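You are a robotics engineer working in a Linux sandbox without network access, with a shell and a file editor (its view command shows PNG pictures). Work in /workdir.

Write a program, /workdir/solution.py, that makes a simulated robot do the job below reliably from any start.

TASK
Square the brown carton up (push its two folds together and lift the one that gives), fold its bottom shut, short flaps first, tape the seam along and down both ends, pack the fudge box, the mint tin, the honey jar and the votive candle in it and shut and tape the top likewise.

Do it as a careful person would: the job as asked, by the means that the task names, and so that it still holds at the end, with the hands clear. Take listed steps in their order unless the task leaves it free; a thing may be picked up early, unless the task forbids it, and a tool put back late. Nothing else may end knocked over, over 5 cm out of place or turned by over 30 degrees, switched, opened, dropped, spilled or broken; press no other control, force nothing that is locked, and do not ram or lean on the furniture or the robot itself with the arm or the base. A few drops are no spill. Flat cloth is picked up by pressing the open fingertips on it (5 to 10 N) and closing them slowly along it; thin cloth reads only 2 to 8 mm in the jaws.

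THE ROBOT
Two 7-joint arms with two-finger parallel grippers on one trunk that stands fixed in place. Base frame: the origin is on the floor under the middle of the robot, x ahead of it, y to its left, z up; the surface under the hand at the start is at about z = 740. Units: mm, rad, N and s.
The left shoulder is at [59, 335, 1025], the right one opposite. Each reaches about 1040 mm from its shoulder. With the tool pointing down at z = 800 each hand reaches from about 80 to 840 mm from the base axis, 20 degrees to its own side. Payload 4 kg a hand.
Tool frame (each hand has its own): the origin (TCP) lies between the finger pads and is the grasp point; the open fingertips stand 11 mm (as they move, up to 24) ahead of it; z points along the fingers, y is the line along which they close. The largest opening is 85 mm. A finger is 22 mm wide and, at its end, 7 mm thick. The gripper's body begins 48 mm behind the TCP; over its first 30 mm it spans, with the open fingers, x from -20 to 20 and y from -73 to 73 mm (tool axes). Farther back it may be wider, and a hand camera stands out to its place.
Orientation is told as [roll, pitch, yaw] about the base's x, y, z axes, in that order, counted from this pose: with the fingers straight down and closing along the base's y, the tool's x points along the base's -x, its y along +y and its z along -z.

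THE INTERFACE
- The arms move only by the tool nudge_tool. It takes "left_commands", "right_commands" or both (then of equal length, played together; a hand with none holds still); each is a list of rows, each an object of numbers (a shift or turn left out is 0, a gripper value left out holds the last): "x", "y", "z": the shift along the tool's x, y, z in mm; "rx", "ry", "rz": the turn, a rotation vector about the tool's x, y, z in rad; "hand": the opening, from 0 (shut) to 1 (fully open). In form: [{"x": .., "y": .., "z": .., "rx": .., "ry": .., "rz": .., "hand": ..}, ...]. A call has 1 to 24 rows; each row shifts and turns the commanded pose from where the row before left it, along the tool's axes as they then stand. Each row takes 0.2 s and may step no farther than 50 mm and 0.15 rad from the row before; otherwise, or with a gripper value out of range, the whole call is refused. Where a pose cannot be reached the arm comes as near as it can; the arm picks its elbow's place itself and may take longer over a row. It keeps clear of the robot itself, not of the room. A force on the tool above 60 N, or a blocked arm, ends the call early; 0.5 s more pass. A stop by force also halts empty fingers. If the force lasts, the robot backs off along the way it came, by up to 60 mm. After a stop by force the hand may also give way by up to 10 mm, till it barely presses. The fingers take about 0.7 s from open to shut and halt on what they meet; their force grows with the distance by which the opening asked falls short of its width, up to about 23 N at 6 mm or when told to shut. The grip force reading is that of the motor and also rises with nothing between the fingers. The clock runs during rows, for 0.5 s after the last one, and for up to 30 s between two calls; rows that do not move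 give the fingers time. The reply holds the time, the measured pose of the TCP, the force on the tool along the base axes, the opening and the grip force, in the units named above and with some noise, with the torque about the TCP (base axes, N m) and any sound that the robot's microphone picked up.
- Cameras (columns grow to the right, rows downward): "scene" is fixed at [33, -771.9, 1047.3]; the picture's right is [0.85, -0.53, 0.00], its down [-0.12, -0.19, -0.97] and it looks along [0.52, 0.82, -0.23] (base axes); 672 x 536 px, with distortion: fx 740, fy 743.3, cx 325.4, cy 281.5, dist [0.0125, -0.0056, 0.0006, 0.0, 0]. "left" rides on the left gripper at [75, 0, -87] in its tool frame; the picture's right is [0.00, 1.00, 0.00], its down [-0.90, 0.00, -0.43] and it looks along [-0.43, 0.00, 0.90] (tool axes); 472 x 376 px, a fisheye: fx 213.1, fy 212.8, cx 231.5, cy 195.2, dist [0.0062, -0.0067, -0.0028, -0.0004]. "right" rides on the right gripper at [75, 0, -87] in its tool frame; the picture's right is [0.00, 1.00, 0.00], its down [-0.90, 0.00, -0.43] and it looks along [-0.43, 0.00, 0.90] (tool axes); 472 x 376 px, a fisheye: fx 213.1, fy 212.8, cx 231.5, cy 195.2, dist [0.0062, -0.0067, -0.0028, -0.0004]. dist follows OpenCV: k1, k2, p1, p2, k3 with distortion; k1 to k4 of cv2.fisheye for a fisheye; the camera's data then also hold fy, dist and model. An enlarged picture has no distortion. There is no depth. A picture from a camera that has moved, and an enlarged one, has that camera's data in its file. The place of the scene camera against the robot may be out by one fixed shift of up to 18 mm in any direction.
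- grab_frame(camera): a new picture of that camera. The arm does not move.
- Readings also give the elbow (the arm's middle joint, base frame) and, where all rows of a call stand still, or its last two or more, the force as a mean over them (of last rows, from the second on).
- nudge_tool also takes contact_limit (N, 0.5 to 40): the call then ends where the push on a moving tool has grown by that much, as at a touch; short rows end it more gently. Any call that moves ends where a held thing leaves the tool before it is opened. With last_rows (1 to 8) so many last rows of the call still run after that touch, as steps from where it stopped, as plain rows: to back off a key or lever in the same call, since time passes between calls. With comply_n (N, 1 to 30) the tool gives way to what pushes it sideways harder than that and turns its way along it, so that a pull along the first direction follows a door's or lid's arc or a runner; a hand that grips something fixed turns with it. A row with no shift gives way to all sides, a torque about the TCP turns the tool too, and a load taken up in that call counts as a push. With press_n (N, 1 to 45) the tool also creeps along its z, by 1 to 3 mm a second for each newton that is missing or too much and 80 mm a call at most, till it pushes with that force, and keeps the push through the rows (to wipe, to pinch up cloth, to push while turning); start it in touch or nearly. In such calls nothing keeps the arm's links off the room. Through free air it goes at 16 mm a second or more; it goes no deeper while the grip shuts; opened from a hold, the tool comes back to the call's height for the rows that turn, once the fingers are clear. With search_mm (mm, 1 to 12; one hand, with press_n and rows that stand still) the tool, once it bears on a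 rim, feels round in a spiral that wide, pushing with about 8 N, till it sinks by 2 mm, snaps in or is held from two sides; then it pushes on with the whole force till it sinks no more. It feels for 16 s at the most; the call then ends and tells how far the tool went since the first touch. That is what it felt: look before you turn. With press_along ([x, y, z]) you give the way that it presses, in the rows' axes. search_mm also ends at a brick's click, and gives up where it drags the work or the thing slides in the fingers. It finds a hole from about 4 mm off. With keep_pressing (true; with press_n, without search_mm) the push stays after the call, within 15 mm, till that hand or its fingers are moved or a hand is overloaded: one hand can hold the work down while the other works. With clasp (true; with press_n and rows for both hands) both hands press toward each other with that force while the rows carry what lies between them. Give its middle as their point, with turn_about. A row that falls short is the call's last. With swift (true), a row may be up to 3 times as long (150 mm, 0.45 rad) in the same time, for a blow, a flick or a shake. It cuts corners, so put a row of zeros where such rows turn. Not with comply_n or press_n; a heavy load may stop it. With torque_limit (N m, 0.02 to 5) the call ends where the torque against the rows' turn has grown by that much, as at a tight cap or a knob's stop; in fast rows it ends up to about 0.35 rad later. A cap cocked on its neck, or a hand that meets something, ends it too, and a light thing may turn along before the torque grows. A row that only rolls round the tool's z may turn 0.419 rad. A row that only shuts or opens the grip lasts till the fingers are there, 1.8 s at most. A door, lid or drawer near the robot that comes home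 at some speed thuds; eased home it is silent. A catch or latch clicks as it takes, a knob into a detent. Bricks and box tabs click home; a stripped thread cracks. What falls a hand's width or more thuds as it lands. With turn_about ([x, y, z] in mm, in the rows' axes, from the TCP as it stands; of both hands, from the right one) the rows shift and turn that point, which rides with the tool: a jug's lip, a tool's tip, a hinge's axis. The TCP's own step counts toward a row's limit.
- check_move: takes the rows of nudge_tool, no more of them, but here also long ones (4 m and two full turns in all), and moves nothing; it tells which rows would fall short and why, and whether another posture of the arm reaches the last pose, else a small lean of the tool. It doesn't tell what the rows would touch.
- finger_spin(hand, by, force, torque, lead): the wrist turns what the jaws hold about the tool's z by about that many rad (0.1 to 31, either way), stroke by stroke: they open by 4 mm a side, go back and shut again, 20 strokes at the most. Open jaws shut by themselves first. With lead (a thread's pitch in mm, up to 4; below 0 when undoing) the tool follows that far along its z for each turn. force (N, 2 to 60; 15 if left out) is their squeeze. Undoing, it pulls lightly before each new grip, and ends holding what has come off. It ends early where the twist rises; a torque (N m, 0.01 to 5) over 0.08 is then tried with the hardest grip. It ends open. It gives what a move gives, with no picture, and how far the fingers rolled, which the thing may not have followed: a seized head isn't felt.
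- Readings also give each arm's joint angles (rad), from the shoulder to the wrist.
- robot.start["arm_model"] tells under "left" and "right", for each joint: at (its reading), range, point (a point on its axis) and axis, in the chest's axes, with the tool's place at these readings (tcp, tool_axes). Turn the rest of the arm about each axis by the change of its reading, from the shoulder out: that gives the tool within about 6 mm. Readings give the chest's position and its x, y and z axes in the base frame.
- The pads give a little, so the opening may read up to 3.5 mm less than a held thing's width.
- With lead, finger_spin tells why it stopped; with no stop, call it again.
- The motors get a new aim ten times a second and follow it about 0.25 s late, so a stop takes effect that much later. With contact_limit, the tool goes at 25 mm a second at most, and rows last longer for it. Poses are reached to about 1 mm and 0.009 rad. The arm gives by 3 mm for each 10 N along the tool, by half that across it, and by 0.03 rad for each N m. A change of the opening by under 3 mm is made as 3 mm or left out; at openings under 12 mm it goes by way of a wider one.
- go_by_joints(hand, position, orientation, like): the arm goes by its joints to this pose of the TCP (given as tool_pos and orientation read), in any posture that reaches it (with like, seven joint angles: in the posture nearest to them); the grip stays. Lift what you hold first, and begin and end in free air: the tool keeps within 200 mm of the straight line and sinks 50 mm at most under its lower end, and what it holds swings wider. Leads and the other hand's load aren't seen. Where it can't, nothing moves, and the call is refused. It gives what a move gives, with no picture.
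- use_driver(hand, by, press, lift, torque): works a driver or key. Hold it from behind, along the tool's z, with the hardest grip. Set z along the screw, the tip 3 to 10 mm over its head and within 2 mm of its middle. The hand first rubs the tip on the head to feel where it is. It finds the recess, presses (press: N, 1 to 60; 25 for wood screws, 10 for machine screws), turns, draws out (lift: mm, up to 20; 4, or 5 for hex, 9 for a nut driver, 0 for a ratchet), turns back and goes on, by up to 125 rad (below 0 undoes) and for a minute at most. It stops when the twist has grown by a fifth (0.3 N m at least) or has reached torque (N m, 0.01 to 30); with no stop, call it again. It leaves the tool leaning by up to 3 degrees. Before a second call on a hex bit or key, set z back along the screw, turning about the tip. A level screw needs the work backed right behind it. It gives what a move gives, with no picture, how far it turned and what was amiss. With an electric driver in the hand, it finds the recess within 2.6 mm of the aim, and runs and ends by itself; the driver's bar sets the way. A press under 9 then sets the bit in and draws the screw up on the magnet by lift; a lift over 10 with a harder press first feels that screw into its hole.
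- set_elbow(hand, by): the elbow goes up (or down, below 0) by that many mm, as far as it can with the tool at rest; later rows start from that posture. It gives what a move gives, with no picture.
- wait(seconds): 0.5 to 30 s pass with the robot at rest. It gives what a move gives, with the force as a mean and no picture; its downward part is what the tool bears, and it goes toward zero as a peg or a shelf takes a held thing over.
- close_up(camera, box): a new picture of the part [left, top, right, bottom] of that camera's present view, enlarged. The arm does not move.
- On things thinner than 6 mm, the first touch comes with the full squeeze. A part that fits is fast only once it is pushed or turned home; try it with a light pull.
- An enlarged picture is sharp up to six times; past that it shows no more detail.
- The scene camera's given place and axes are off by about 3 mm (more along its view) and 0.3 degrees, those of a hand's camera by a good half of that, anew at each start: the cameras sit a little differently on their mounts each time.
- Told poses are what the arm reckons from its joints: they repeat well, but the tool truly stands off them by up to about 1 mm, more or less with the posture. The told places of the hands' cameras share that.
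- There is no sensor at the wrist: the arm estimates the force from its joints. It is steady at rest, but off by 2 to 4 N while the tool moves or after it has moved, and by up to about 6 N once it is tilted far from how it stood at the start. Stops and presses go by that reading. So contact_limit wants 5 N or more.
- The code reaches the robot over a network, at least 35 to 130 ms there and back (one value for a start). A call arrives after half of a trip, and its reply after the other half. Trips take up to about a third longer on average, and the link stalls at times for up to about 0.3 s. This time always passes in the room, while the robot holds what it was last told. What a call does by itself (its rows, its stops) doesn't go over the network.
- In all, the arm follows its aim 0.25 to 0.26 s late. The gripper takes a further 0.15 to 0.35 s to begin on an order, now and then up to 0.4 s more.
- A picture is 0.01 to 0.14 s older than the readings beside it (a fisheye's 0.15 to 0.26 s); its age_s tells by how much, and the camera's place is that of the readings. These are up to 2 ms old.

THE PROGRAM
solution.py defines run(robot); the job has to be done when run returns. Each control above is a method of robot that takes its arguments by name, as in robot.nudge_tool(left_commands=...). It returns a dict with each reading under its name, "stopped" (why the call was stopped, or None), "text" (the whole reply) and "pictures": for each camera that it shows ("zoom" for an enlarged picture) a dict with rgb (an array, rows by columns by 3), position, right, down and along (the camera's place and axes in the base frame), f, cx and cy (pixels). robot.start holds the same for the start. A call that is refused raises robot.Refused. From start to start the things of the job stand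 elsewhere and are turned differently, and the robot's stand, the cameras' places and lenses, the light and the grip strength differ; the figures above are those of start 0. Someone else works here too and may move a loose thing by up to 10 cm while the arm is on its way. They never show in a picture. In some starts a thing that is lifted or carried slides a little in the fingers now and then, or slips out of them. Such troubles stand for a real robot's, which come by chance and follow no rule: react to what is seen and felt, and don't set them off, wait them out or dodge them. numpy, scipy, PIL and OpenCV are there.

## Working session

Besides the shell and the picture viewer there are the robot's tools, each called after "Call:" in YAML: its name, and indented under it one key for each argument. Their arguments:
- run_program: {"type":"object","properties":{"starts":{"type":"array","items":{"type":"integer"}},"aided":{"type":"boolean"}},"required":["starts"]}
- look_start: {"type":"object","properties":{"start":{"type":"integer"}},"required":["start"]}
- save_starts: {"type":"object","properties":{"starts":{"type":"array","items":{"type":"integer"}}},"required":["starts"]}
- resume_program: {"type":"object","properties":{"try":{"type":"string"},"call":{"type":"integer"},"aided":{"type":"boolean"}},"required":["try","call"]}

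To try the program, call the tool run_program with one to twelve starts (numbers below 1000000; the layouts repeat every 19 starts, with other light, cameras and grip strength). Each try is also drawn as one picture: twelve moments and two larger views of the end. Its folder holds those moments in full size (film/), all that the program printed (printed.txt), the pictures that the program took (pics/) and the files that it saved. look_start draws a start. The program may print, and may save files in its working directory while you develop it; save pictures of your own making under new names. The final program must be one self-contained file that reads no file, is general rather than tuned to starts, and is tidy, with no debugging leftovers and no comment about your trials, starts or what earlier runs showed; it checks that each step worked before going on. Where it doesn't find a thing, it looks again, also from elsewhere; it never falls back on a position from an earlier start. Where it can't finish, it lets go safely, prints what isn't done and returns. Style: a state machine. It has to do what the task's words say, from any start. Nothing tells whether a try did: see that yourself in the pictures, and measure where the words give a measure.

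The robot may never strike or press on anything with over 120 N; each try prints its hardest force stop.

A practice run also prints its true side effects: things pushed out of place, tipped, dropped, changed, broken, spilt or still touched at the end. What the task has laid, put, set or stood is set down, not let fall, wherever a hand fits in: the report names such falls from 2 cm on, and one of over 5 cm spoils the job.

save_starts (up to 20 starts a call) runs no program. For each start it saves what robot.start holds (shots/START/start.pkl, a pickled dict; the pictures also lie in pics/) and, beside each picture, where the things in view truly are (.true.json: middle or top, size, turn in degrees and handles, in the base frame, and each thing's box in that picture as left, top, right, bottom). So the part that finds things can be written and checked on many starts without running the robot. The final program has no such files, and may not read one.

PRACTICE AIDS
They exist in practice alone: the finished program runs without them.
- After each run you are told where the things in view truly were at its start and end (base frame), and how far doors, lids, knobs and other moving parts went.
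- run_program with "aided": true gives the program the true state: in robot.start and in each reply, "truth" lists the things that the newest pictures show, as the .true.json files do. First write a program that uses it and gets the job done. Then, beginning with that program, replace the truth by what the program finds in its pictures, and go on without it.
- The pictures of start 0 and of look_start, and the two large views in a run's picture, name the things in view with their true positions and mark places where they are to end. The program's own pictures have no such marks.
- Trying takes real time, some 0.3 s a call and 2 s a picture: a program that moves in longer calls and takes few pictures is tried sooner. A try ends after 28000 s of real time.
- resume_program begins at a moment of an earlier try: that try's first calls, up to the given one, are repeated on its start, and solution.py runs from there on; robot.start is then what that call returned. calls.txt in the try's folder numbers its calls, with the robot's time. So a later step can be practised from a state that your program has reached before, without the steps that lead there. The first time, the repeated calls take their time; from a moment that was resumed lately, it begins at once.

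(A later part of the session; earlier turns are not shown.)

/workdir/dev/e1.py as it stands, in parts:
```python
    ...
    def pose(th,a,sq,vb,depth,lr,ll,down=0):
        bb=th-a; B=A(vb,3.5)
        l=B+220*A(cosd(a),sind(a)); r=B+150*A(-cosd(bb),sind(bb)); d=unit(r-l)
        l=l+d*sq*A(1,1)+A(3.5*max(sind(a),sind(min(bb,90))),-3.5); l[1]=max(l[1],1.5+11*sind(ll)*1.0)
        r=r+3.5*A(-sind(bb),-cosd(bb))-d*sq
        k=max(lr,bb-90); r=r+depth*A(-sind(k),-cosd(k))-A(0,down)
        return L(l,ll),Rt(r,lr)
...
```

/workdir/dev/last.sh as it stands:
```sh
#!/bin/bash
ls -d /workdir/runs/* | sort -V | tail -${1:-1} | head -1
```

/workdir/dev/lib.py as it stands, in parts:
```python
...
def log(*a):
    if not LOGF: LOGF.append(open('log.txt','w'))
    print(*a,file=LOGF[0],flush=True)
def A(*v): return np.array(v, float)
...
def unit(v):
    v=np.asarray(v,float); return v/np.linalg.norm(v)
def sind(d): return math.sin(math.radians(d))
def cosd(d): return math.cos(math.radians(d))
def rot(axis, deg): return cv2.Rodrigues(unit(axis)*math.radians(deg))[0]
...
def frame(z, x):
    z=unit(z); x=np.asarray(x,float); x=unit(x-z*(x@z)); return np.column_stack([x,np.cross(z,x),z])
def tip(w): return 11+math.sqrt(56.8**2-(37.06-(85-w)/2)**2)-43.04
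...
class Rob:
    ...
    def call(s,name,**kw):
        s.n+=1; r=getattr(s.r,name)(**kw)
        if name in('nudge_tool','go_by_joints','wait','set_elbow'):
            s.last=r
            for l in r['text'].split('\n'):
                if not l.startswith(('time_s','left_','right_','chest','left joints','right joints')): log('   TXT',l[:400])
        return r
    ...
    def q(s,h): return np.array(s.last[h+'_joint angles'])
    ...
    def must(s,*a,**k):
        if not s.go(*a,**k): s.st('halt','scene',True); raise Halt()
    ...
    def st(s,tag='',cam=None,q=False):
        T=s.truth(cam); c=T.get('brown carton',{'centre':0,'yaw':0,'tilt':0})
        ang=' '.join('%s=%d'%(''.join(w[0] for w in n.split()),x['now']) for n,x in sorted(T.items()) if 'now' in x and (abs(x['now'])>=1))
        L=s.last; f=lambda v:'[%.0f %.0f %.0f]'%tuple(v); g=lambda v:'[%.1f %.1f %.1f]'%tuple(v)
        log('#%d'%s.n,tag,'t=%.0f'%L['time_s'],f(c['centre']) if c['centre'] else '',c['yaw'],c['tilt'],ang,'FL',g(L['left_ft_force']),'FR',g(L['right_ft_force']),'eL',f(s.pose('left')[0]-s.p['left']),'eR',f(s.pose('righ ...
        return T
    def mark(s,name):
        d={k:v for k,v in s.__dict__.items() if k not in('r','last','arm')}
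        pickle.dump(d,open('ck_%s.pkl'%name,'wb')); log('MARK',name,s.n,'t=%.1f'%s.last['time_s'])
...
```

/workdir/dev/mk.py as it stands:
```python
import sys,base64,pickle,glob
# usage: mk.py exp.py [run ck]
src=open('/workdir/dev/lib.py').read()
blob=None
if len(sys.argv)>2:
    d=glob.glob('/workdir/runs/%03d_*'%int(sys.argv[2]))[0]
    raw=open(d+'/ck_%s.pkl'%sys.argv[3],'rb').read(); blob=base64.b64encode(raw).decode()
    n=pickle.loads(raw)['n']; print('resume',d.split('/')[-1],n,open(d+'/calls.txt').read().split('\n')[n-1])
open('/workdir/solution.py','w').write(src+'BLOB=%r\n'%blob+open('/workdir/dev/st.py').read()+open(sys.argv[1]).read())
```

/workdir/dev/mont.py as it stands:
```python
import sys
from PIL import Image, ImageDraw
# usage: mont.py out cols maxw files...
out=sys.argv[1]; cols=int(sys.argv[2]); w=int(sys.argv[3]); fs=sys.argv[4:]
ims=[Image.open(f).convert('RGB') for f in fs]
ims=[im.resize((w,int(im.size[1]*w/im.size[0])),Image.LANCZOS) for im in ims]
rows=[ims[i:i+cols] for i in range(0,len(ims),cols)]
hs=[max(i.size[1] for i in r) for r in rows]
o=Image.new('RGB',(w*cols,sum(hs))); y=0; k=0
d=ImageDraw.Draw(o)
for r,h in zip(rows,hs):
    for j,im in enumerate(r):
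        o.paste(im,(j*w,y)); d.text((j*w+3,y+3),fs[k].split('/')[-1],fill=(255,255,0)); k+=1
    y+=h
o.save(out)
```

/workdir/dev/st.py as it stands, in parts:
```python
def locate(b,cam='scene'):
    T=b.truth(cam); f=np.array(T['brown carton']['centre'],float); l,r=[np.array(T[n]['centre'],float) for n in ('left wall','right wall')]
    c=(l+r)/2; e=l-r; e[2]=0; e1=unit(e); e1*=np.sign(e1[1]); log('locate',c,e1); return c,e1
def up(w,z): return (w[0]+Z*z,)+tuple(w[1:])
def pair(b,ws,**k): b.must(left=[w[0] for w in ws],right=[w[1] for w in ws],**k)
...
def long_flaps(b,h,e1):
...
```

```bash
cd /workdir; ls runs | tail -40 | tr '\n' ' '; ls runs/001*/pics runs/002*/pics 2>/dev/null | head -60; ls pics; ls runs/026_start0/pics; cat runs/026_start0/log.txt | cut -c1-230
```

```text
002_start2 003_start0 004_start0 005_start0 006_start0 007_start0 008_start0 009_start0 010_start0 011_start0 012_start0 013_start0 014_start0 015_start0 016_start0 017_start0 018_start0 019_start0 020_start0 021_start0 022_start0 023_start0 024_start0 025_start0 026_start0 027_start0 028_start0 029_start0 030_start0 031_start0 032_start0 033_start0 034_start0 runs/002_start2/pics:
000_left.json
000_left.png
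000_right.json
000_right.png
000_scene.json
000_scene.png
002_right.json
002_right.png
003_zoom.json
003_zoom.png
005_right.json
005_right.png
006_zoom.json
006_zoom.png
007_zoom.json
007_zoom.png
009_zoom.json
009_zoom.png
010_zoom.json
010_zoom.png
011_zoom.json
011_zoom.png
013_right.json
013_right.png
014_zoom.json
014_zoom.png
m.png
scene_0.png
scene_12.png
scene_18.png
scene_6.png
122_right.json
122_right.png
126_right.json
126_right.png
129_right.json
129_right.png
139_scene.json
139_scene.png
140_left.json
140_left.png
142_right.json
142_right.png
150_right.json
150_right.png
158_left.json
158_left.png
159_right.json
159_right.png
160_scene.json
160_scene.png
#90 down t=154 [418 -153 866] -174.0 90 bb=48 bt=5 bw=92 fb=48 ft=-1 lb=89 lt=1 lw=87 rb=91 rt=-1 rw=87 FL [1.2 2.3 -1.4] FR [-1.7 0.1 -2.8] eL [0 -1 1] eR [2 0 -2] g 0/18 22/23
      gun [ 43.27 -16.81  38.27] [-25.6    0.   -24.52] 42 [-0.39, -0.51, 0.0]
#93 yawed t=162 [418 -153 866] -174.0 90 bb=48 bt=5 bw=92 fb=48 ft=-1 lb=89 lt=1 rb=91 rt=-1 rw=87 FL [0.7 2.8 -1.2] FR [0.4 -0.1 -4.0] eL [0 -1 1] eR [1 -0 -2] g 0/19 22/22
      gun [ 43.2  -16.77  38.18] [-25.36  -0.18 -24.47] 43 [0.12, 0.09, 0.09]
[ 0.52  0.59  1.49  1.15 -0.63  1.87 -0.72]
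#96 vertical t=166 [418 -153 866] -174.0 90 bb=48 bt=5 bw=92 fb=48 ft=-1 lb=89 lt=1 lw=87 rb=91 rt=-1 rw=87 FL [1.0 2.9 -1.4] FR [-1.3 -0.5 -4.4] eL [0 -1 1] eR [1 -0 -2] g 0/19 22/22
      gun [ 43.25 -17.64  37.9 ] [-25.26  -0.41 -25.  ] 90 [-0.12, 0.03, -0.15]
[-0.07  0.73  0.32  0.71 -1.05  1.96 -1.42] ['brown carton', 'inside', 'mint tin', 'honey jar', 'green tape gun', 'front bottom', 'back bottom', 'right bottom', 'left bottom', 'right wall', 'left wall', 'back wall', 'front top', '
#98 roof t=174 [418 -153 866] -174.0 90 bb=48 bt=5 bw=92 fb=48 ft=-1 lb=89 lt=1 lw=87 rb=91 rt=-1 rw=87 FL [0.4 1.3 -0.4] FR [0.6 -0.5 -5.3] eL [1 -1 2] eR [1 -0 -2] g 62/0 22/23 [1.28 0.8  0.16 0.89 0.14 1.38 1.84] [-0.07  0.73  
#100 h1 t=177 [418 -152 866] -174.0 90 bb=59 bt=5 bw=92 fb=62 lb=89 lt=1 lw=87 rb=91 rt=-1 rw=87 FL [-0.3 0.9 1.6] FR [0.5 -0.5 -5.3] eL [0 -1 3] eR [1 -0 -2] g 43/0 22/23
#102 h2 t=179 [418 -152 866] -174.0 90 bb=74 bt=5 bw=92 fb=76 lb=89 lt=1 lw=87 rb=91 rt=-1 rw=87 FL [0.0 0.8 3.7] FR [0.4 -0.6 -5.3] eL [1 -2 5] eR [1 -0 -2] g 24/2 22/23
#104 h3 t=180 [418 -152 866] -174.0 90 bb=90 bt=5 bw=92 fb=90 lb=89 lt=1 lw=87 rb=91 rt=-1 rw=87 FL [1.0 2.6 8.3] FR [0.5 -0.5 -5.3] eL [1 -1 8] eR [1 -0 -2] g 24/0 22/23
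#105 pic t=180 [418 -152 866] -174.0 90 bb=90 bt=5 bw=92 fb=90 lb=89 rb=91 rt=-1 rw=87 FL [1.0 2.6 8.3] FR [0.5 -0.5 -5.3] eL [1 -1 8] eR [1 -0 -2] g 24/0 22/23
MARK hold 105 t=180.2
#107 at wall t=182 [418 -152 866] -174.0 90 bb=90 bt=5 bw=92 fb=90 lb=89 lw=87 rb=91 rt=-1 rw=87 FL [1.1 2.6 8.8] FR [-0.3 -1.0 -2.6] eL [1 -2 8] eR [0 1 -1] g 24/0 22/23
      gun [ 43.65 -16.96  38.54] [-25.48   0.14 -25.2 ] 90 [-0.27, 0.1, 0.03]
#108 s 128 t=183 [418 -152 866] -174.0 90 bb=90 bt=5 bw=92 fb=90 lb=89 lw=87 rb=91 rt=-1 rw=87 FL [1.1 2.5 8.4] FR [1.3 -1.6 -3.0] eL [1 -2 8] eR [1 -0 -1] g 24/0 22/23
      gun [ 43.99 -17.49  38.12] [-25.87  -0.38 -24.78] 90 [-0.31, 0.25, 0.06]
#109 s 125 t=184 [418 -152 866] -174.0 90 bb=90 bt=5 bw=92 fb=90 lb=89 lw=87 rb=91 rt=-1 rw=87 FL [1.2 2.6 8.6] FR [0.6 -0.9 -3.5] eL [1 -2 8] eR [1 -0 -1] g 24/0 22/23
      gun [ 43.44 -17.09  37.74] [-25.76  -0.16 -24.45] 90 [-0.27, 0.07, -0.08]
#110 s 122 t=184 [418 -152 866] -174.0 90 bb=90 bt=5 bw=92 fb=90 lb=89 lw=87 rb=91 rt=-1 rw=87 FL [1.1 2.5 8.7] FR [3.5 -1.2 -4.5] eL [1 -2 8] eR [1 -0 -0] g 24/0 22/23
      gun [ 43.49 -16.95  38.18] [-25.23  -0.16 -24.89] 90 [0.08, -0.14, -0.03]
#111 s 119 t=185 [417 -152 867] -174.0 90 bb=90 bt=5 bw=92 fb=90 lb=89 lw=87 rb=91 rt=-1 rw=87 FL [0.0 2.4 8.9] FR [5.8 -0.3 -4.5] eL [0 -2 8] eR [2 0 -1] g 24/0 22/23
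      gun [ 43.68 -17.91  37.99] [-25.21   0.36 -25.08] 90 [-0.1, -0.29, 0.26]
#112 z -35 t=186 [417 -152 867] -174.0 90 bb=90 bt=5 bw=92 fb=90 lb=90 lw=87 rb=91 rt=-1 rw=87 FL [-0.3 2.5 9.2] FR [4.4 -0.5 -5.7] eL [0 -2 8] eR [2 0 -2] g 24/0 22/23
      gun [ 43.23 -17.9   38.17] [-25.63   0.44 -24.92] 90 [-0.02, -0.36, 0.03]
#113 z -20 t=187 [417 -152 867] -174.0 90 bb=90 bt=5 bw=92 fb=90 lb=90 lw=87 rb=91 rt=-1 rw=87 FL [-0.5 2.6 9.2] FR [3.7 0.7 -5.5] eL [0 -2 8] eR [2 -0 -1] g 24/0 22/23
      gun [ 43.94 -17.13  38.11] [-25.5    0.11 -24.3 ] 90 [-0.47, -0.57, -0.01]
#114 z -5 t=188 [417 -152 867] -174.0 90 bb=90 bt=5 bw=92 fb=90 lb=90 lw=87 rb=91 rt=-1 rw=87 FL [-0.7 2.4 9.3] FR [3.4 0.1 -4.1] eL [0 -2 8] eR [2 0 -2] g 24/0 22/23
      gun [ 43.02 -17.18  38.21] [-25.63   0.29 -25.05] 90 [-0.38, -0.51, 0.03]
#115 pic t=188 [417 -152 867] -174.0 90 bb=90 bt=5 bw=92 fb=90 lb=90 lw=87 rb=91 rt=-1 rw=87 FL [-0.7 2.4 9.3] FR [3.4 0.1 -4.1] eL [0 -2 8] eR [2 0 -2] g 24/0 22/23
#116 a 30 t=190 [417 -152 866] -174.0 90 bb=90 bt=5 bw=92 fb=90 lb=90 lw=87 rb=91 rt=-1 rw=87 FL [0.4 2.3 9.2] FR [1.1 0.9 -2.6] eL [1 -2 8] eR [2 -0 -0] g 24/0 22/23
      gun [ 43.9  -17.26  37.78] [-25.51   0.22 -24.59] 90 [-0.23, -0.51, -0.1]
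#117 a 60 t=190 [417 -152 866] -174.0 90 bb=90 bt=5 bw=92 fb=90 lb=90 lw=87 rb=91 rt=-1 rw=87 FL [0.3 2.4 9.2] FR [3.7 -0.6 -2.5] eL [1 -2 8] eR [1 0 -1] g 24/0 22/23
      gun [ 43.73 -17.28  37.68] [-25.75   0.21 -24.62] 90 [-0.24, -0.37, 0.1]
   TXT heard: rip
#118 a 90 t=191 [417 -152 866] -174.0 90 bb=90 bt=5 bw=92 fb=90 lb=90 lw=87 rb=91 rt=-1 rw=87 FL [0.3 2.5 8.9] FR [5.8 0.7 -3.7] eL [0 -2 8] eR [2 -0 -0] g 24/0 22/23
      gun [ 42.87 -17.25  38.  ] [-25.47   0.49 -24.36] 90 [-0.05, -0.45, 0.15]
#119 s 90 t=192 [415 -154 866] -174.0 90 bb=90 bt=6 bw=92 fb=90 lb=90 lw=87 rb=90 rt=-1 rw=87 FL [-2.6 1.0 8.6] FR [7.8 0.5 0.8] eL [-2 -3 8] eR [3 1 2] g 24/0 24/23
      gun [ 42.95 -22.03  36.75] [-25.44   2.42 -23.88] 89 [0.18, -1.2, 0.03]
#120 s 50 t=194 [415 -154 866] -174.0 90 bb=90 bt=6 bw=92 fb=90 lb=90 lw=87 rb=90 rt=-1 rw=87 FL [-2.4 0.6 8.2] FR [8.2 0.3 4.2] eL [-2 -3 8] eR [3 1 5] g 24/0 31/21
      gun [ 41.79 -30.5   33.41] [-25.26   6.54 -22.5 ] 83 [0.03, -1.27, 0.28]
   TXT heard: snap
#121 s 10 t=195 [415 -154 866] -174.0 90 bb=90 bt=6 bw=92 fb=90 lb=90 lw=87 rb=90 rt=-1 rw=87 FL [-2.6 0.6 7.9] FR [0.2 1.4 0.1] eL [-2 -3 8] eR [1 -0 -0] g 24/0 22/23
      gun [ 53.74 -15.86  23.4 ] [-32.43  -0.05 -13.9 ] 72 [-0.58, 0.18, 0.03]
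#122 pic t=195 [415 -154 866] -174.0 90 bb=90 bt=6 bw=92 fb=90 lb=90 lw=87 rb=90 rt=-1 rw=87 FL [-2.6 0.6 7.9] FR [0.2 1.4 0.1] eL [-2 -3 8] eR [1 -0 -0] g 24/0 22/23
#123 pic t=195 [415 -154 866] -174.0 90 bb=90 bt=6 bw=92 fb=90 lb=90 lw=87 rb=90 rt=-1 rw=87 FL [-2.6 0.6 7.9] FR [0.2 1.4 0.1] eL [-2 -3 8] eR [1 -0 -0] g 24/0 22/23
#124 pic t=195 [415 -154 866] -174.0 90 bb=90 bt=6 bw=92 fb=90 lb=90 lw=87 rb=90 rt=-1 rw=87 FL [-2.6 0.6 7.9] FR [0.2 1.4 0.1] eL [-2 -3 8] eR [1 -0 -0] g 24/0 22/23
MARK half 124 t=195.2
```

```bash
cd /workdir; python3 dev/mont.py pics/m.png 3 520 runs/002_start2/pics/003_zoom.png runs/002_start2/pics/006_zoom.png runs/002_start2/pics/007_zoom.png runs/002_start2/pics/009_zoom.png runs/002_start2/pics/010_zoom.png runs/002_start2/pics/011_zoom.png
```

```text
(no output)
```

View /workdir/pics/m.png

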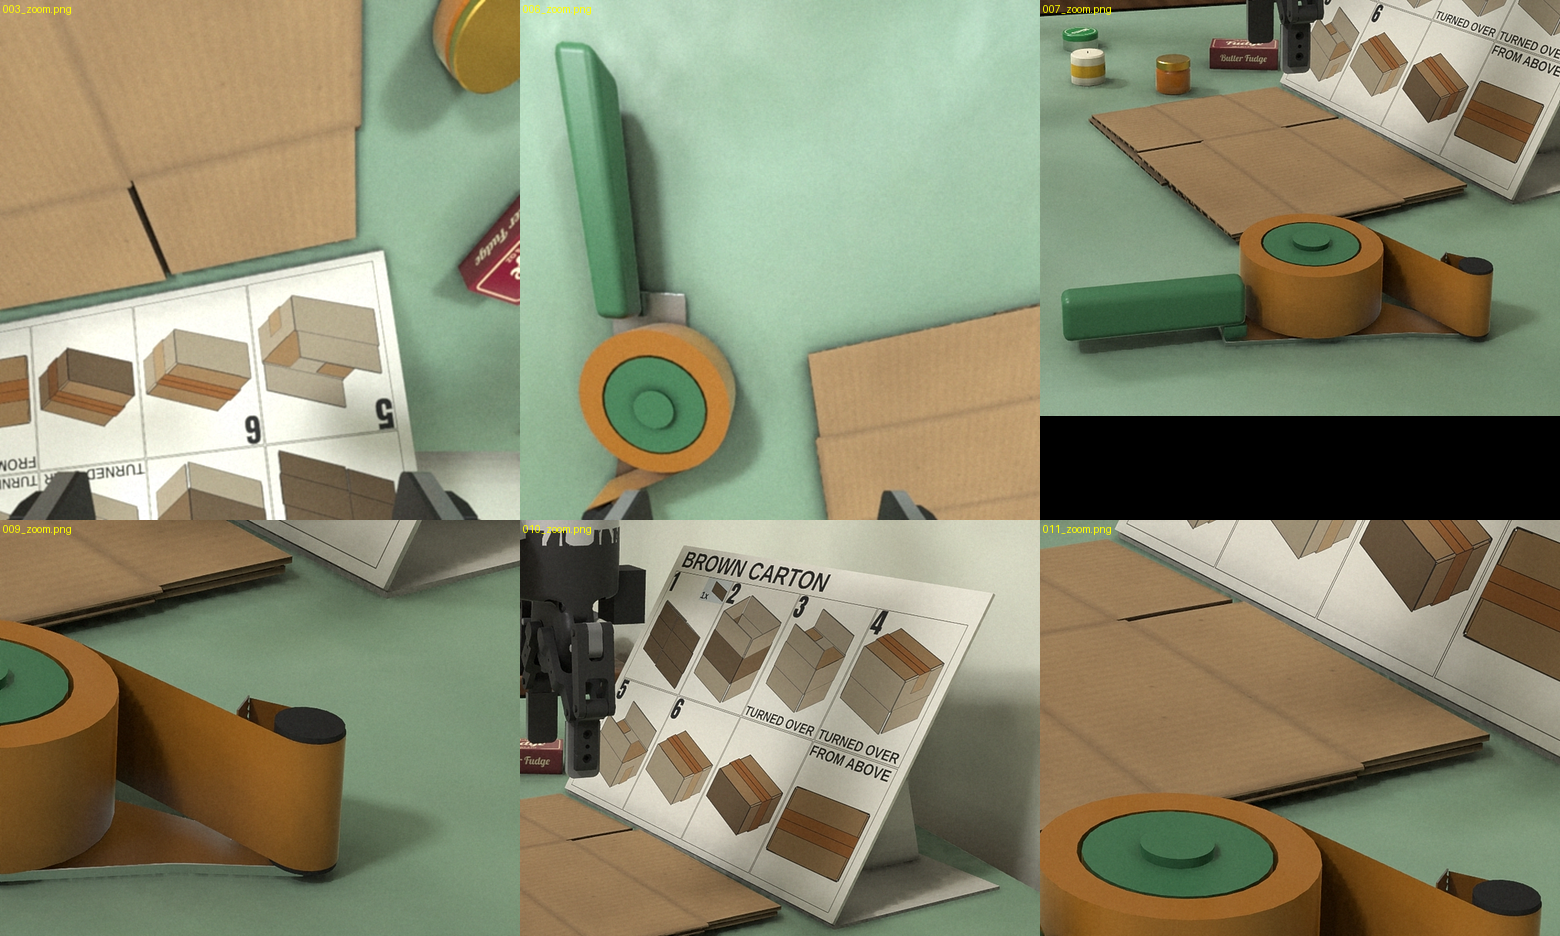

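```bash
cd /workdir; python3 dev/mont.py pics/m.png 3 520 runs/034_start0/pics/039_scene.png runs/034_start0/pics/045_scene.png runs/034_start0/pics/047_scene.png runs/034_start0/film/09_60s.png runs/034_start0/film/10_64s.png runs/034_start0/film/11_67s.png
```

```text
(no output)
```

View /workdir/pics/m.png

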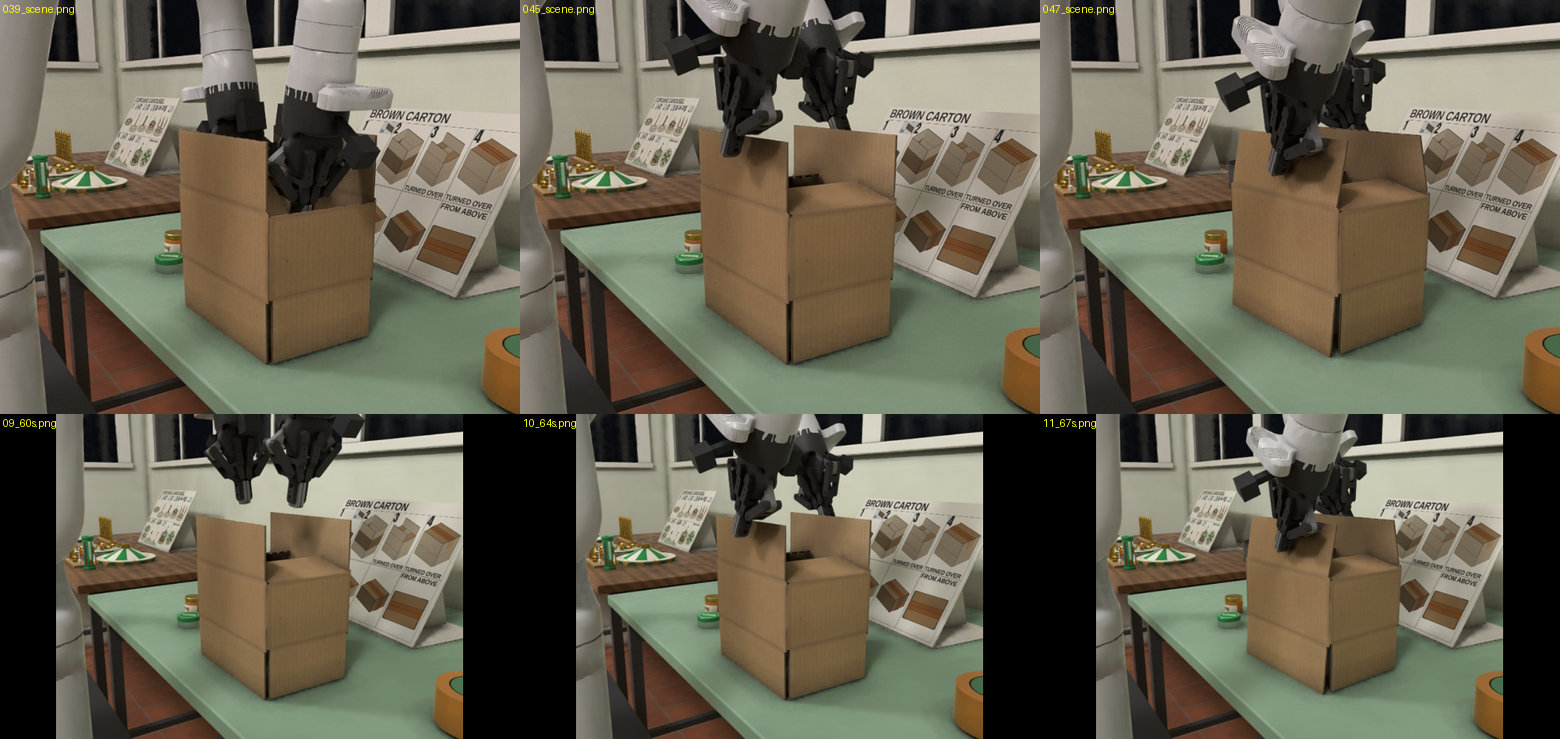

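```bash
cd /workdir; cat > dev/e2.py <<'EOF'
def main(b):
    c,e1=locate(b); h=A(c[0],c[1],913)
    def F(s,a,r=52,extra=0):
        inw=-s*e1; R=frame(-Z+inw*0.2*min(1,a/60),-inw)
        d=Z*cosd(a)+inw*sind(a); n=-inw*cosd(a)+Z*sind(a)
        p=h-inw*110+d*r+n*(3.5+extra)+R[:,0]*10*np.clip((80-a)/12,-1,1)
        return (p-R[:,2]*tip(0),R,0)
    both=lambda *a,z=0:[up(F(s,*a),z) for s in (1,-1)]
    two=lambda a,a2:[F(1,a),F(-1,a2)]
    pair(b,[both(0,52,40,z=60),both(0,52,10)])
    pair(b,[both(a) for a in np.linspace(0,70,7)],step=14)
    for t in (0,4,10,20):
        pair(b,[two(70+70*k,70+87*k) for k in np.linspace(0,1,8)[1:]],step=14); b.st('short','scene' if t==0 else 'left')
        if t: b.call('wait',seconds=t)
        pair(b,[two(70+70*k,70+87*k) for k in (.75,.5,.25,0,-.3)],step=18); b.st('rest %d'%t,'scene')
    pair(b,[both(50,z=80)]); b.call('wait',seconds=5); b.st('short rest','scene')
    b.mark('short')
    c,e1=locate(b)
    long_flaps(b,A(c[0],c[1],917),e1); b.mark('long')
    b.c,b.e1=locate(b)
    gu=A(cosd(36),sind(36),0); gw=np.cross(Z,gu); g0=A(527,-513,769)
    p=g0-gu*45-gw*17+Z*7; R=frame(-Z,gu)
    b.must(right=[(b.p['right']-Y*100+Z*20,None),(p+Z*250,R,0.6),(p+Z*80,R)]); T=b.st('above',q=True)
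    b.must(right=[(p,R)],step=25); b.must(right=[(None,None,0)]); b.call('wait',seconds=0.5)
    b.must(right=[(p+Z*150,R)],step=15); b.must(right=[(p+Z*350,R)]); T=b.st('lift','right'); log(T.get('green tape gun'),b.last['right_ft_torque'])
    b.mark('gun')
EOF
python3 dev/mk.py dev/e2.py 34 stood
```

```text
resume 034_start0 26 26 46.3 s nudge_tool
```

Call:
resume_program:
  try: "034_start0"
  call: 26
  aided: true

```text
start 0: the program ran to its end; ended at 143 s after 41 calls; force stops 0; side effects: favor gun is still touched; picture: runs/035_start0/film.png
truly, at the start (base frame, mm): brown carton middle [431.0, -118.0, 742.0], turned -86.0 degrees; fudge box middle [534.0, 71.0, 755.0], turned -25.0 degrees; brown carton inside top [386.0, -121.0, 818.0], turned -86.0 degrees; mint tin middle [408.0, 101.0, 752.0], turned 139.0 degrees; honey jar middle [459.0, 184.0, 761.0], turned -97.0 degrees; votive candle middle [539.0, 175.0, 759.0], turned -90.0 degrees; brown carton back top flap middle [530.0, -261.0, 751.0], turned to 0.0 degrees (shut 90.0, open 0.0); brown carton back wall middle [442.0, -268.0, 751.0], turned to 178.0 degrees (shut 90.0, open 0.0); brown carton right top flap middle [529.0, -296.0, 744.0], turned to -0.0 degrees (shut 90.0, open 0.0); brown carton right wall middle [444.0, -303.0, 744.0], turned to 2.0 degrees (shut 90.0, open 0.0); brown carton front top flap middle [519.0, -112.0, 742.0], turned to 0.0 degrees (shut 90.0, open 0.0); brown carton left top flap middle [513.0, -77.0, 748.0], turned to 0.0 degrees (shut 90.0, open 0.0); brown carton left wall middle [428.0, -83.0, 748.0], turned to 2.0 degrees (shut 90.0, open 0.0); brown carton back bottom flap middle [353.0, -274.0, 751.0], turned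 to 0.0 degrees (shut 90.0, open 0.0); brown carton right bottom flap middle [360.0, -309.0, 744.0], turned to -0.0 degrees (shut 90.0, open 0.0); brown carton front bottom flap middle [342.0, -125.0, 742.0], turned to 0.0 degrees (shut 90.0, open 0.0)
truly, at the end (base frame, mm): brown carton middle [361.0, -171.0, 866.0], turned -89.0 degrees; fudge box middle [534.0, 71.0, 755.0], turned -25.0 degrees; brown carton inside top [438.0, -169.0, 911.0], turned -89.0 degrees; mint tin middle [408.0, 101.0, 752.0], turned 139.0 degrees; honey jar middle [459.0, 184.0, 761.0], turned -97.0 degrees; votive candle middle [539.0, 175.0, 759.0], turned -90.0 degrees; green tape gun middle [522.0, -515.0, 1083.0], turned 36.0 degrees; brown carton back bottom flap middle [485.0, -172.0, 941.0], turned to 50.7 degrees (shut 90.0, open 0.0); brown carton left bottom flap middle [435.0, -97.0, 915.0], turned to 88.0 degrees (shut 90.0, open 0.0); brown carton front bottom flap middle [391.0, -171.0, 941.0], turned to 51.0 degrees (shut 90.0, open 0.0); brown carton right bottom flap middle [440.0, -245.0, 913.0], turned to 90.7 degrees (shut 90.0, open 0.0); brown carton back wall middle [515.0, -171.0, 866.0], turned to 91.3 degrees (shut 90.0, open 0.0); brown carton left wall middle [435.0, -59.0, 866.0], turned to 88.7 degrees (shut 90.0, open 0.0); brown carton right wall middle [440.0, -283.0, 866.0], turned to 88.7 degrees (shut 90.0, open 0.0); brown carton back top flap middle [514.0, -171.0, 778.0], turned to 1.0 degrees (shut 90.0, open 0.0); brown carton left top flap middle [435.0, -59.0, 782.0], turned to -0.0 degrees (shut 90.0, open 0.0)
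truly, parts that move: brown carton back top flap turns from 90 (shut) to 0 (open) degrees: 0 at the start, 0 to 1 on the way, 1 at the end; brown carton back wall turns from 90 (shut) to 0 (open) degrees: 178 at the start, 90.3 to 178 on the way, 91.3 at the end; brown carton right top flap turns from 90 (shut) to 0 (open) degrees: -0 at the start, -0 to -0 on the way, -0 at the end; brown carton right wall turns from 90 (shut) to 0 (open) degrees: 2 at the start, 2 to 89.7 on the way, 88.7 at the end; brown carton front top flap turns from 90 (shut) to 0 (open) degrees: 0 at the start, 0 to 1.4 on the way, 0.4 at the end; brown carton left top flap turns from 90 (shut) to 0 (open) degrees: 0 at the start, 0 to 0 on the way, -0 at the end; brown carton left wall turns from 90 (shut) to 0 (open) degrees: 2 at the start, 2 to 89.7 on the way, 88.7 at the end; brown carton back bottom flap turns from 90 (shut) to 0 (open) degrees: 0 at the start, 0 to 89.4 on the way, 50.7 at the end
```

```bash
cd /workdir; cat $(dev/last.sh)/log.txt | cut -c1-230
```

```text
locate [ 433.5 -171.   866. ] [-0.  1.  0.]
#31 short t=54 [357 -169 866] -90.0 90 bw=91 ft=1 lb=134 lw=88 rb=152 rw=88 FL [1.7 -2.0 1.2] FR [1.2 4.8 0.3] eL [-0 -3 1] eR [-0 1 0] g 0/13 0/13
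#33 rest 0 t=57 [358 -169 866] -90.0 90 bw=91 ft=1 lb=69 lw=88 rb=78 rw=88 FL [0.6 1.1 -0.6] FR [1.9 0.6 0.1] eL [1 -0 -1] eR [-0 1 1] g 0/19 0/19
#35 short t=59 [358 -170 866] -90.0 90 bw=91 ft=1 lb=136 lw=88 rb=151 rw=88 FL [0.4 -2.6 0.7] FR [2.3 3.3 -0.4] eL [0 -1 -0] eR [-0 1 0] g 0/14 0/13
#38 rest 4 t=66 [358 -170 866] -90.0 90 bw=91 ft=1 lb=80 lw=88 rb=89 rw=88 FL [1.2 1.1 -0.2] FR [0.3 2.1 -0.2] eL [1 -1 -0] eR [0 0 0] g 0/19 0/18
#40 short t=69 [358 -170 866] -90.0 90 bw=92 lb=137 lw=87 rb=150 rw=87 FL [0.9 -1.5 1.8] FR [2.2 2.7 0.7] eL [1 -1 0] eR [-0 1 1] g 0/14 0/13
#43 rest 10 t=82 [358 -170 866] -90.0 90 bw=92 lb=83 lw=87 rb=90 rw=87 FL [0.3 0.8 0.5] FR [0.5 -0.3 0.2] eL [0 -0 -1] eR [-0 1 0] g 0/18 0/19
#45 short t=85 [358 -171 866] -90.0 90 bt=1 bw=92 lb=138 lw=87 rb=150 rw=87 FL [0.6 -2.3 1.6] FR [0.7 2.3 1.3] eL [0 -1 -0] eR [0 1 0] g 0/14 0/13
#48 rest 20 t=108 [358 -170 866] -90.0 90 bw=92 lb=83 lw=87 rb=90 rw=87 FL [0.7 0.5 -0.7] FR [-0.4 1.1 -1.5] eL [1 -0 -0] eR [0 1 1] g 0/18 0/18
#51 short rest t=115 [358 -170 866] -90.0 90 bw=92 lb=83 lw=87 rb=90 rw=87 FL [0.9 1.2 -0.3] FR [-1.0 -0.1 0.3] eL [1 -0 -0] eR [-0 0 0] g 0/18 0/18
MARK short 51 t=114.6
locate [ 435.  -173.5  866. ] [0. 1. 0.]
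#54 at long t=118 [358 -170 866] -90.0 90 bw=92 lb=83 lw=87 rb=90 rw=87 FL [1.2 1.1 0.8] FR [-1.0 0.4 0.7] eL [1 -1 0] eR [-0 -0 -0] g 0/18 0/19 [ 0.51  0.7  -0.17  1.15 -0.37  1.01 -0.46] [ 0.11  0.05  0.22  2.14 -0.61  1.1  -2.7
#56 long t=121 [361 -171 866] -89.0 90 bb=89 bw=91 fb=90 lb=89 lw=88 rb=90 rw=88 FL [4.4 1.8 4.7] FR [-2.4 1.8 4.7] eL [3 -1 3] eR [-1 1 3] g 0/19 0/18
#58 long rest t=128 [361 -171 866] -89.0 90 bb=50 bt=1 bw=91 fb=51 lb=88 lw=88 rb=90 rw=88 FL [1.4 1.8 -0.8] FR [2.1 -1.3 -0.8] eL [1 0 -1] eR [-1 0 0] g 0/19 0/19
MARK long 58 t=127.5
locate [ 437.5 -171.   866. ] [-0.02  1.    0.  ]
#61 above t=136 [361 -171 866] -89.0 90 bb=50 bt=1 bw=91 fb=51 lb=88 lw=88 rb=90 rw=88 FL [0.8 0.9 -1.6] FR [0.4 0.6 -2.1] eL [0 0 -1] eR [0 1 1] g 0/19 51/0 [ 0.49  0.71 -0.19  0.98 -0.39  1.26 -0.52] [-0.43  0.63  0.07  1.62 -0.
#67 lift t=143 [361 -171 866] -89.0 90 bb=50 bt=1 bw=91 fb=51 lb=88 lw=88 rb=90 rw=88 FL [1.2 1.4 -1.0] FR [0.5 -0.9 -4.3] eL [1 -0 -1] eR [-0 1 0] g 0/19 22/23
{'name': 'green tape gun', 'centre': [522.0, -515.0, 1083.0], 'size': [307.0, 125.0, 58.0], 'yaw': 36.0, 'tilt': 46, 'foot_top_z': [953.0, 1214.0], 'handles': [[480.0, -568.0, 1150.0]]} [-0.24, 0.02, 0.03]
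MARK gun 67 t=143.3
```

```bash
cd /workdir; ls runs/027_start0/pics; cat runs/027_start0/log.txt | cut -c1-200; python3 dev/mont.py pics/m.png 3 520 runs/026_start0/pics/150_right.png runs/026_start0/pics/158_left.png runs/026_start0/pics/159_right.png runs/026_start0/pics/160_scene.png $(ls runs/027_start0/pics/*.png | tail -2)
```

```text
161_scene.json
161_scene.png
164_scene.json
164_scene.png
166_left.json
166_left.png
168_left.json
168_left.png
#125 up t=199 [415 -154 866] -174.0 90 bb=90 bt=6 bw=92 fb=90 lb=90 lt=1 rb=90 rt=-1 rw=87 FL [-2.2 0.6 7.8] FR [-0.5 -0.2 -3.2] eL [-2 -3 8] eR [1 1 -1] g 24/0 22/23
   TXT heard: rip
#127 free t=201 [416 -152 866] -174.0 90 bb=53 bt=5 bw=92 fb=53 lb=89 lt=1 rb=89 rt=-1 rw=87 FL [-0.4 1.0 -0.4] FR [-0.1 -0.7 -2.8] eL [0 -1 1] eR [1 1 -2] g 26/0 22/22
#129 look t=206 [416 -152 866] -174.0 90 bb=53 bt=5 bw=92 fb=53 lb=89 lt=1 lw=87 rb=89 rw=87 FL [0.0 0.1 -1.1] FR [2.0 -1.4 -4.3] eL [1 -1 2] eR [2 1 -1] g 85/0 22/23
#131 look t=207 [416 -152 866] -174.0 90 bb=53 bt=5 bw=92 fb=53 lb=89 lt=1 lw=87 rb=89 rw=87 FL [1.3 0.4 0.0] FR [0.7 0.0 -4.8] eL [-0 -2 3] eR [1 1 -1] g 85/0 22/23
```

View /workdir/pics/m.png

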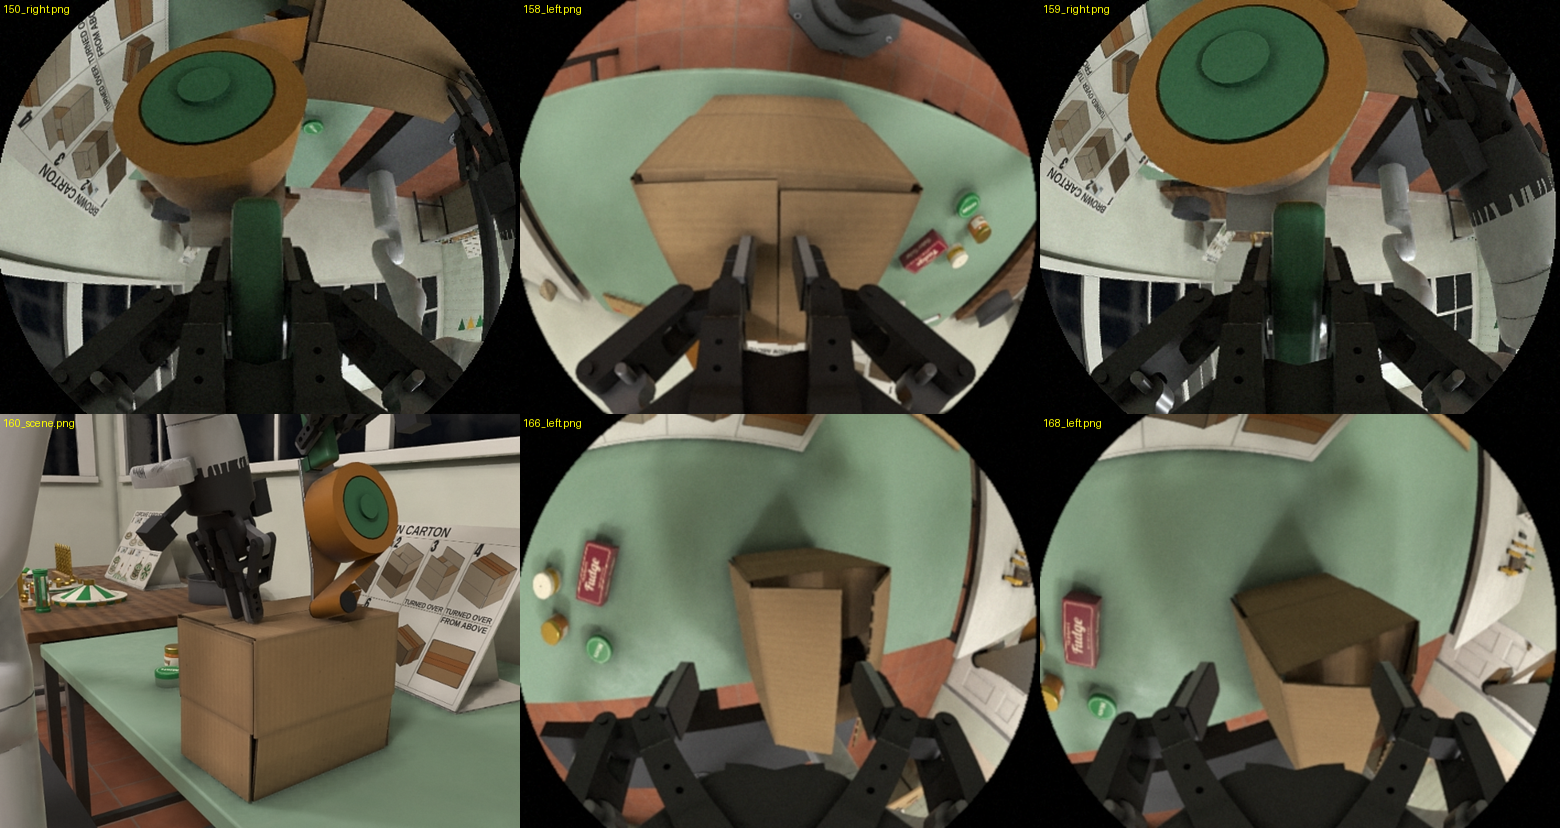

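```bash
cd /workdir; cat >> dev/st.py <<'EOF'
def gunpose(b,s,z,psi,dx=0):
    t=b.e1; n=np.cross(t,Z); G=rot(n,psi)@np.column_stack([-Z,-t,-n]); R=G@b.Gt.T
    return (b.top+t*s+Z*z+n*dx-R@b.rt,R)
def rep(b,tag,cam=None):
    T=b.st(tag,cam); g=T.get('green tape gun'); p,R=b.pose('right')
    if g: log('      gun',R.T@(np.array(g['centre'])-p),R.T@(np.array(g['handles'][0])-p),g['tilt'],b.last['right_ft_torque'])
    return T
def zoom(b,P,r=90,cam='scene'):
    c=b.r.start['pictures']['scene'] if False else None
    d=np.asarray(P,float)-A(33,-771.9,1047.3); ri,dn,al=A(.846,-.533,0),A(-.123,-.195,-.973),A(.519,.823,-.23)
    u,v=325+740*(d@ri)/(d@al),281+743*(d@dn)/(d@al)
    b.call('close_up',camera='scene',box=[int(u-r),int(v-r*.8),int(u+r),int(v+r*.8)])
def hold(b,s,z,w,lean=20):
    Rl=frame(-Z*cosd(lean)-b.e1*sind(lean),-b.e1)
    return (b.top+b.e1*s+Z*z-Rl[:,2]*tip(w),Rl,w/85)
EOF
cat > dev/e3.py <<'EOF'
def main(b):
    b.top=A(437.5,-171,920); b.e1=unit(A(-0.02,1,0))
    p=A(480,-480,1130)
    b.must(right=[(p,frame(-Z,-Y)),(p+A(-80,30,20),frame(-Z,A(-1,-.3,0)))],left=[hold(b,20,120,62)],ang=0.12); T=rep(b,'yawed','right')
    u=A(cosd(42),0,sind(42)); b.Gt=np.column_stack([u,-Y,np.cross(u,-Y)]); b.rt=A(43.2,-17.2,38)+141*u+50*Y
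    b.must(right=[gunpose(b,-190,40,30),gunpose(b,-170,-45,75)],ang=0.12); b.call('wait',seconds=1); T=rep(b,'near','right'); log(b.q('right'),b.q('left'))
    b.must(left=[hold(b,20,80,62),hold(b,20,42,62)]); b.st('roof',q=True)
    b.must(left=[hold(b,20,28,62)],step=7); b.must(left=[hold(b,20,28,44)]); b.st('h1'); b.must(left=[hold(b,20,12,44)],step=8); b.must(left=[hold(b,20,12,26)]); b.st('h2')
    b.must(left=[hold(b,20,-12,26)],step=8); b.st('h3','scene'); b.st('pic','left')
    b.must(right=[gunpose(b,-136,-45,75)],step=20); rep(b,'at wall','right')
    b.mark('hold')
    W=b.top-b.e1*113-Z*20
    for s in (130,126,122,118,114):
        b.must(right=[gunpose(b,-s,-45,75)]); rep(b,'s %d'%s)
    zoom(b,W)
    for z in (-38,-30,-20,-10):
        b.must(right=[gunpose(b,-114,z,75)],step=5); rep(b,'z %d'%z)
    zoom(b,W); b.mark('wall')
    for s in (122,130,140,155):
        b.must(right=[gunpose(b,-s,-10,75)]); rep(b,'s %d'%s)
    zoom(b,W); b.st('pic','right')
EOF
python3 dev/mk.py dev/e3.py 35 gun
```

```text
resume 035_start0 67 67 143.3 s grab_frame
```

Call:
resume_program:
  try: "035_start0"
  call: 67
  aided: true

```text
start 0: the program ran to its end; ended at 175 s after 33 calls; force stops 0; side effects: favor carton back bottom is still touched; favor carton front bottom is still touched; favor gun is still touched; picture: runs/036_start0/film.png
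truly, at the start (base frame, mm): brown carton middle [431.0, -118.0, 742.0], turned -86.0 degrees; fudge box middle [534.0, 71.0, 755.0], turned -25.0 degrees; brown carton inside top [386.0, -121.0, 818.0], turned -86.0 degrees; mint tin middle [408.0, 101.0, 752.0], turned 139.0 degrees; honey jar middle [459.0, 184.0, 761.0], turned -97.0 degrees; votive candle middle [539.0, 175.0, 759.0], turned -90.0 degrees; brown carton back top flap middle [530.0, -261.0, 751.0], turned to 0.0 degrees (shut 90.0, open 0.0); brown carton back wall middle [442.0, -268.0, 751.0], turned to 178.0 degrees (shut 90.0, open 0.0); brown carton right top flap middle [529.0, -296.0, 744.0], turned to -0.0 degrees (shut 90.0, open 0.0); brown carton right wall middle [444.0, -303.0, 744.0], turned to 2.0 degrees (shut 90.0, open 0.0); brown carton front top flap middle [519.0, -112.0, 742.0], turned to 0.0 degrees (shut 90.0, open 0.0); brown carton left top flap middle [513.0, -77.0, 748.0], turned to 0.0 degrees (shut 90.0, open 0.0); brown carton left wall middle [428.0, -83.0, 748.0], turned to 2.0 degrees (shut 90.0, open 0.0); brown carton back bottom flap middle [353.0, -274.0, 751.0], turned to 0.0 degrees (shut 90.0, open 0.0); brown carton right bottom flap middle [360.0, -309.0, 744.0], turned to -0.0 degrees (shut 90.0, open 0.0); brown carton front bottom flap middle [342.0, -125.0, 742.0], turned to 0.0 degrees (shut 90.0, open 0.0)
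truly, at the end (base frame, mm): brown carton middle [364.0, -167.0, 866.0], turned -89.0 degrees; fudge box middle [534.0, 71.0, 755.0], turned -25.0 degrees; brown carton inside top [441.0, -166.0, 911.0], turned -89.0 degrees; mint tin middle [408.0, 101.0, 752.0], turned 139.0 degrees; honey jar middle [459.0, 184.0, 761.0], turned -97.0 degrees; brown carton front bottom flap middle [402.0, -167.0, 917.0], turned to 90.3 degrees (shut 90.0, open 0.0); brown carton back bottom flap middle [480.0, -168.0, 917.0], turned to 90.3 degrees (shut 90.0, open 0.0); brown carton left bottom flap middle [438.0, -94.0, 913.0], turned to 90.3 degrees (shut 90.0, open 0.0); green tape gun middle [449.0, -473.0, 897.0], turned 88.0 degrees; brown carton right bottom flap middle [443.0, -241.0, 913.0], turned to 90.7 degrees (shut 90.0, open 0.0); brown carton back wall middle [518.0, -167.0, 866.0], turned to 91.4 degrees (shut 90.0, open 0.0); brown carton right wall middle [444.0, -279.0, 866.0], turned to 88.6 degrees (shut 90.0, open 0.0); brown carton front top flap middle [364.0, -167.0, 778.0], turned to -0.6 degrees (shut 90.0, open 0.0); brown carton right top flap middle [443.0, -279.0, 781.0], turned to -0.0 degrees (shut 90.0, open 0.0); leaflet middle [821.0, -63.0, 873.0], turned -97.0 degrees
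truly, parts that move: brown carton back top flap turns from 90 (shut) to 0 (open) degrees: 0 at the start, 0 to 2.4 on the way, 2.4 at the end; brown carton back wall turns from 90 (shut) to 0 (open) degrees: 178 at the start, 90.5 to 178 on the way, 91.4 at the end; brown carton right top flap turns from 90 (shut) to 0 (open) degrees: -0 at the start, -0 to -0 on the way, -0 at the end; brown carton right wall turns from 90 (shut) to 0 (open) degrees: 2 at the start, 2 to 89.5 on the way, 88.6 at the end; brown carton front top flap turns from 90 (shut) to 0 (open) degrees: 0 at the start, -0.6 to 1.4 on the way, -0.6 at the end; brown carton left top flap turns from 90 (shut) to 0 (open) degrees: 0 at the start, 0 to 0 on the way, -0 at the end; brown carton left wall turns from 90 (shut) to 0 (open) degrees: 2 at the start, 2 to 89.5 on the way, 88.6 at the end; brown carton back bottom flap turns from 90 (shut) to 0 (open) degrees: 0 at the start, 0 to 90.3 on the way, 90.3 at the end
```

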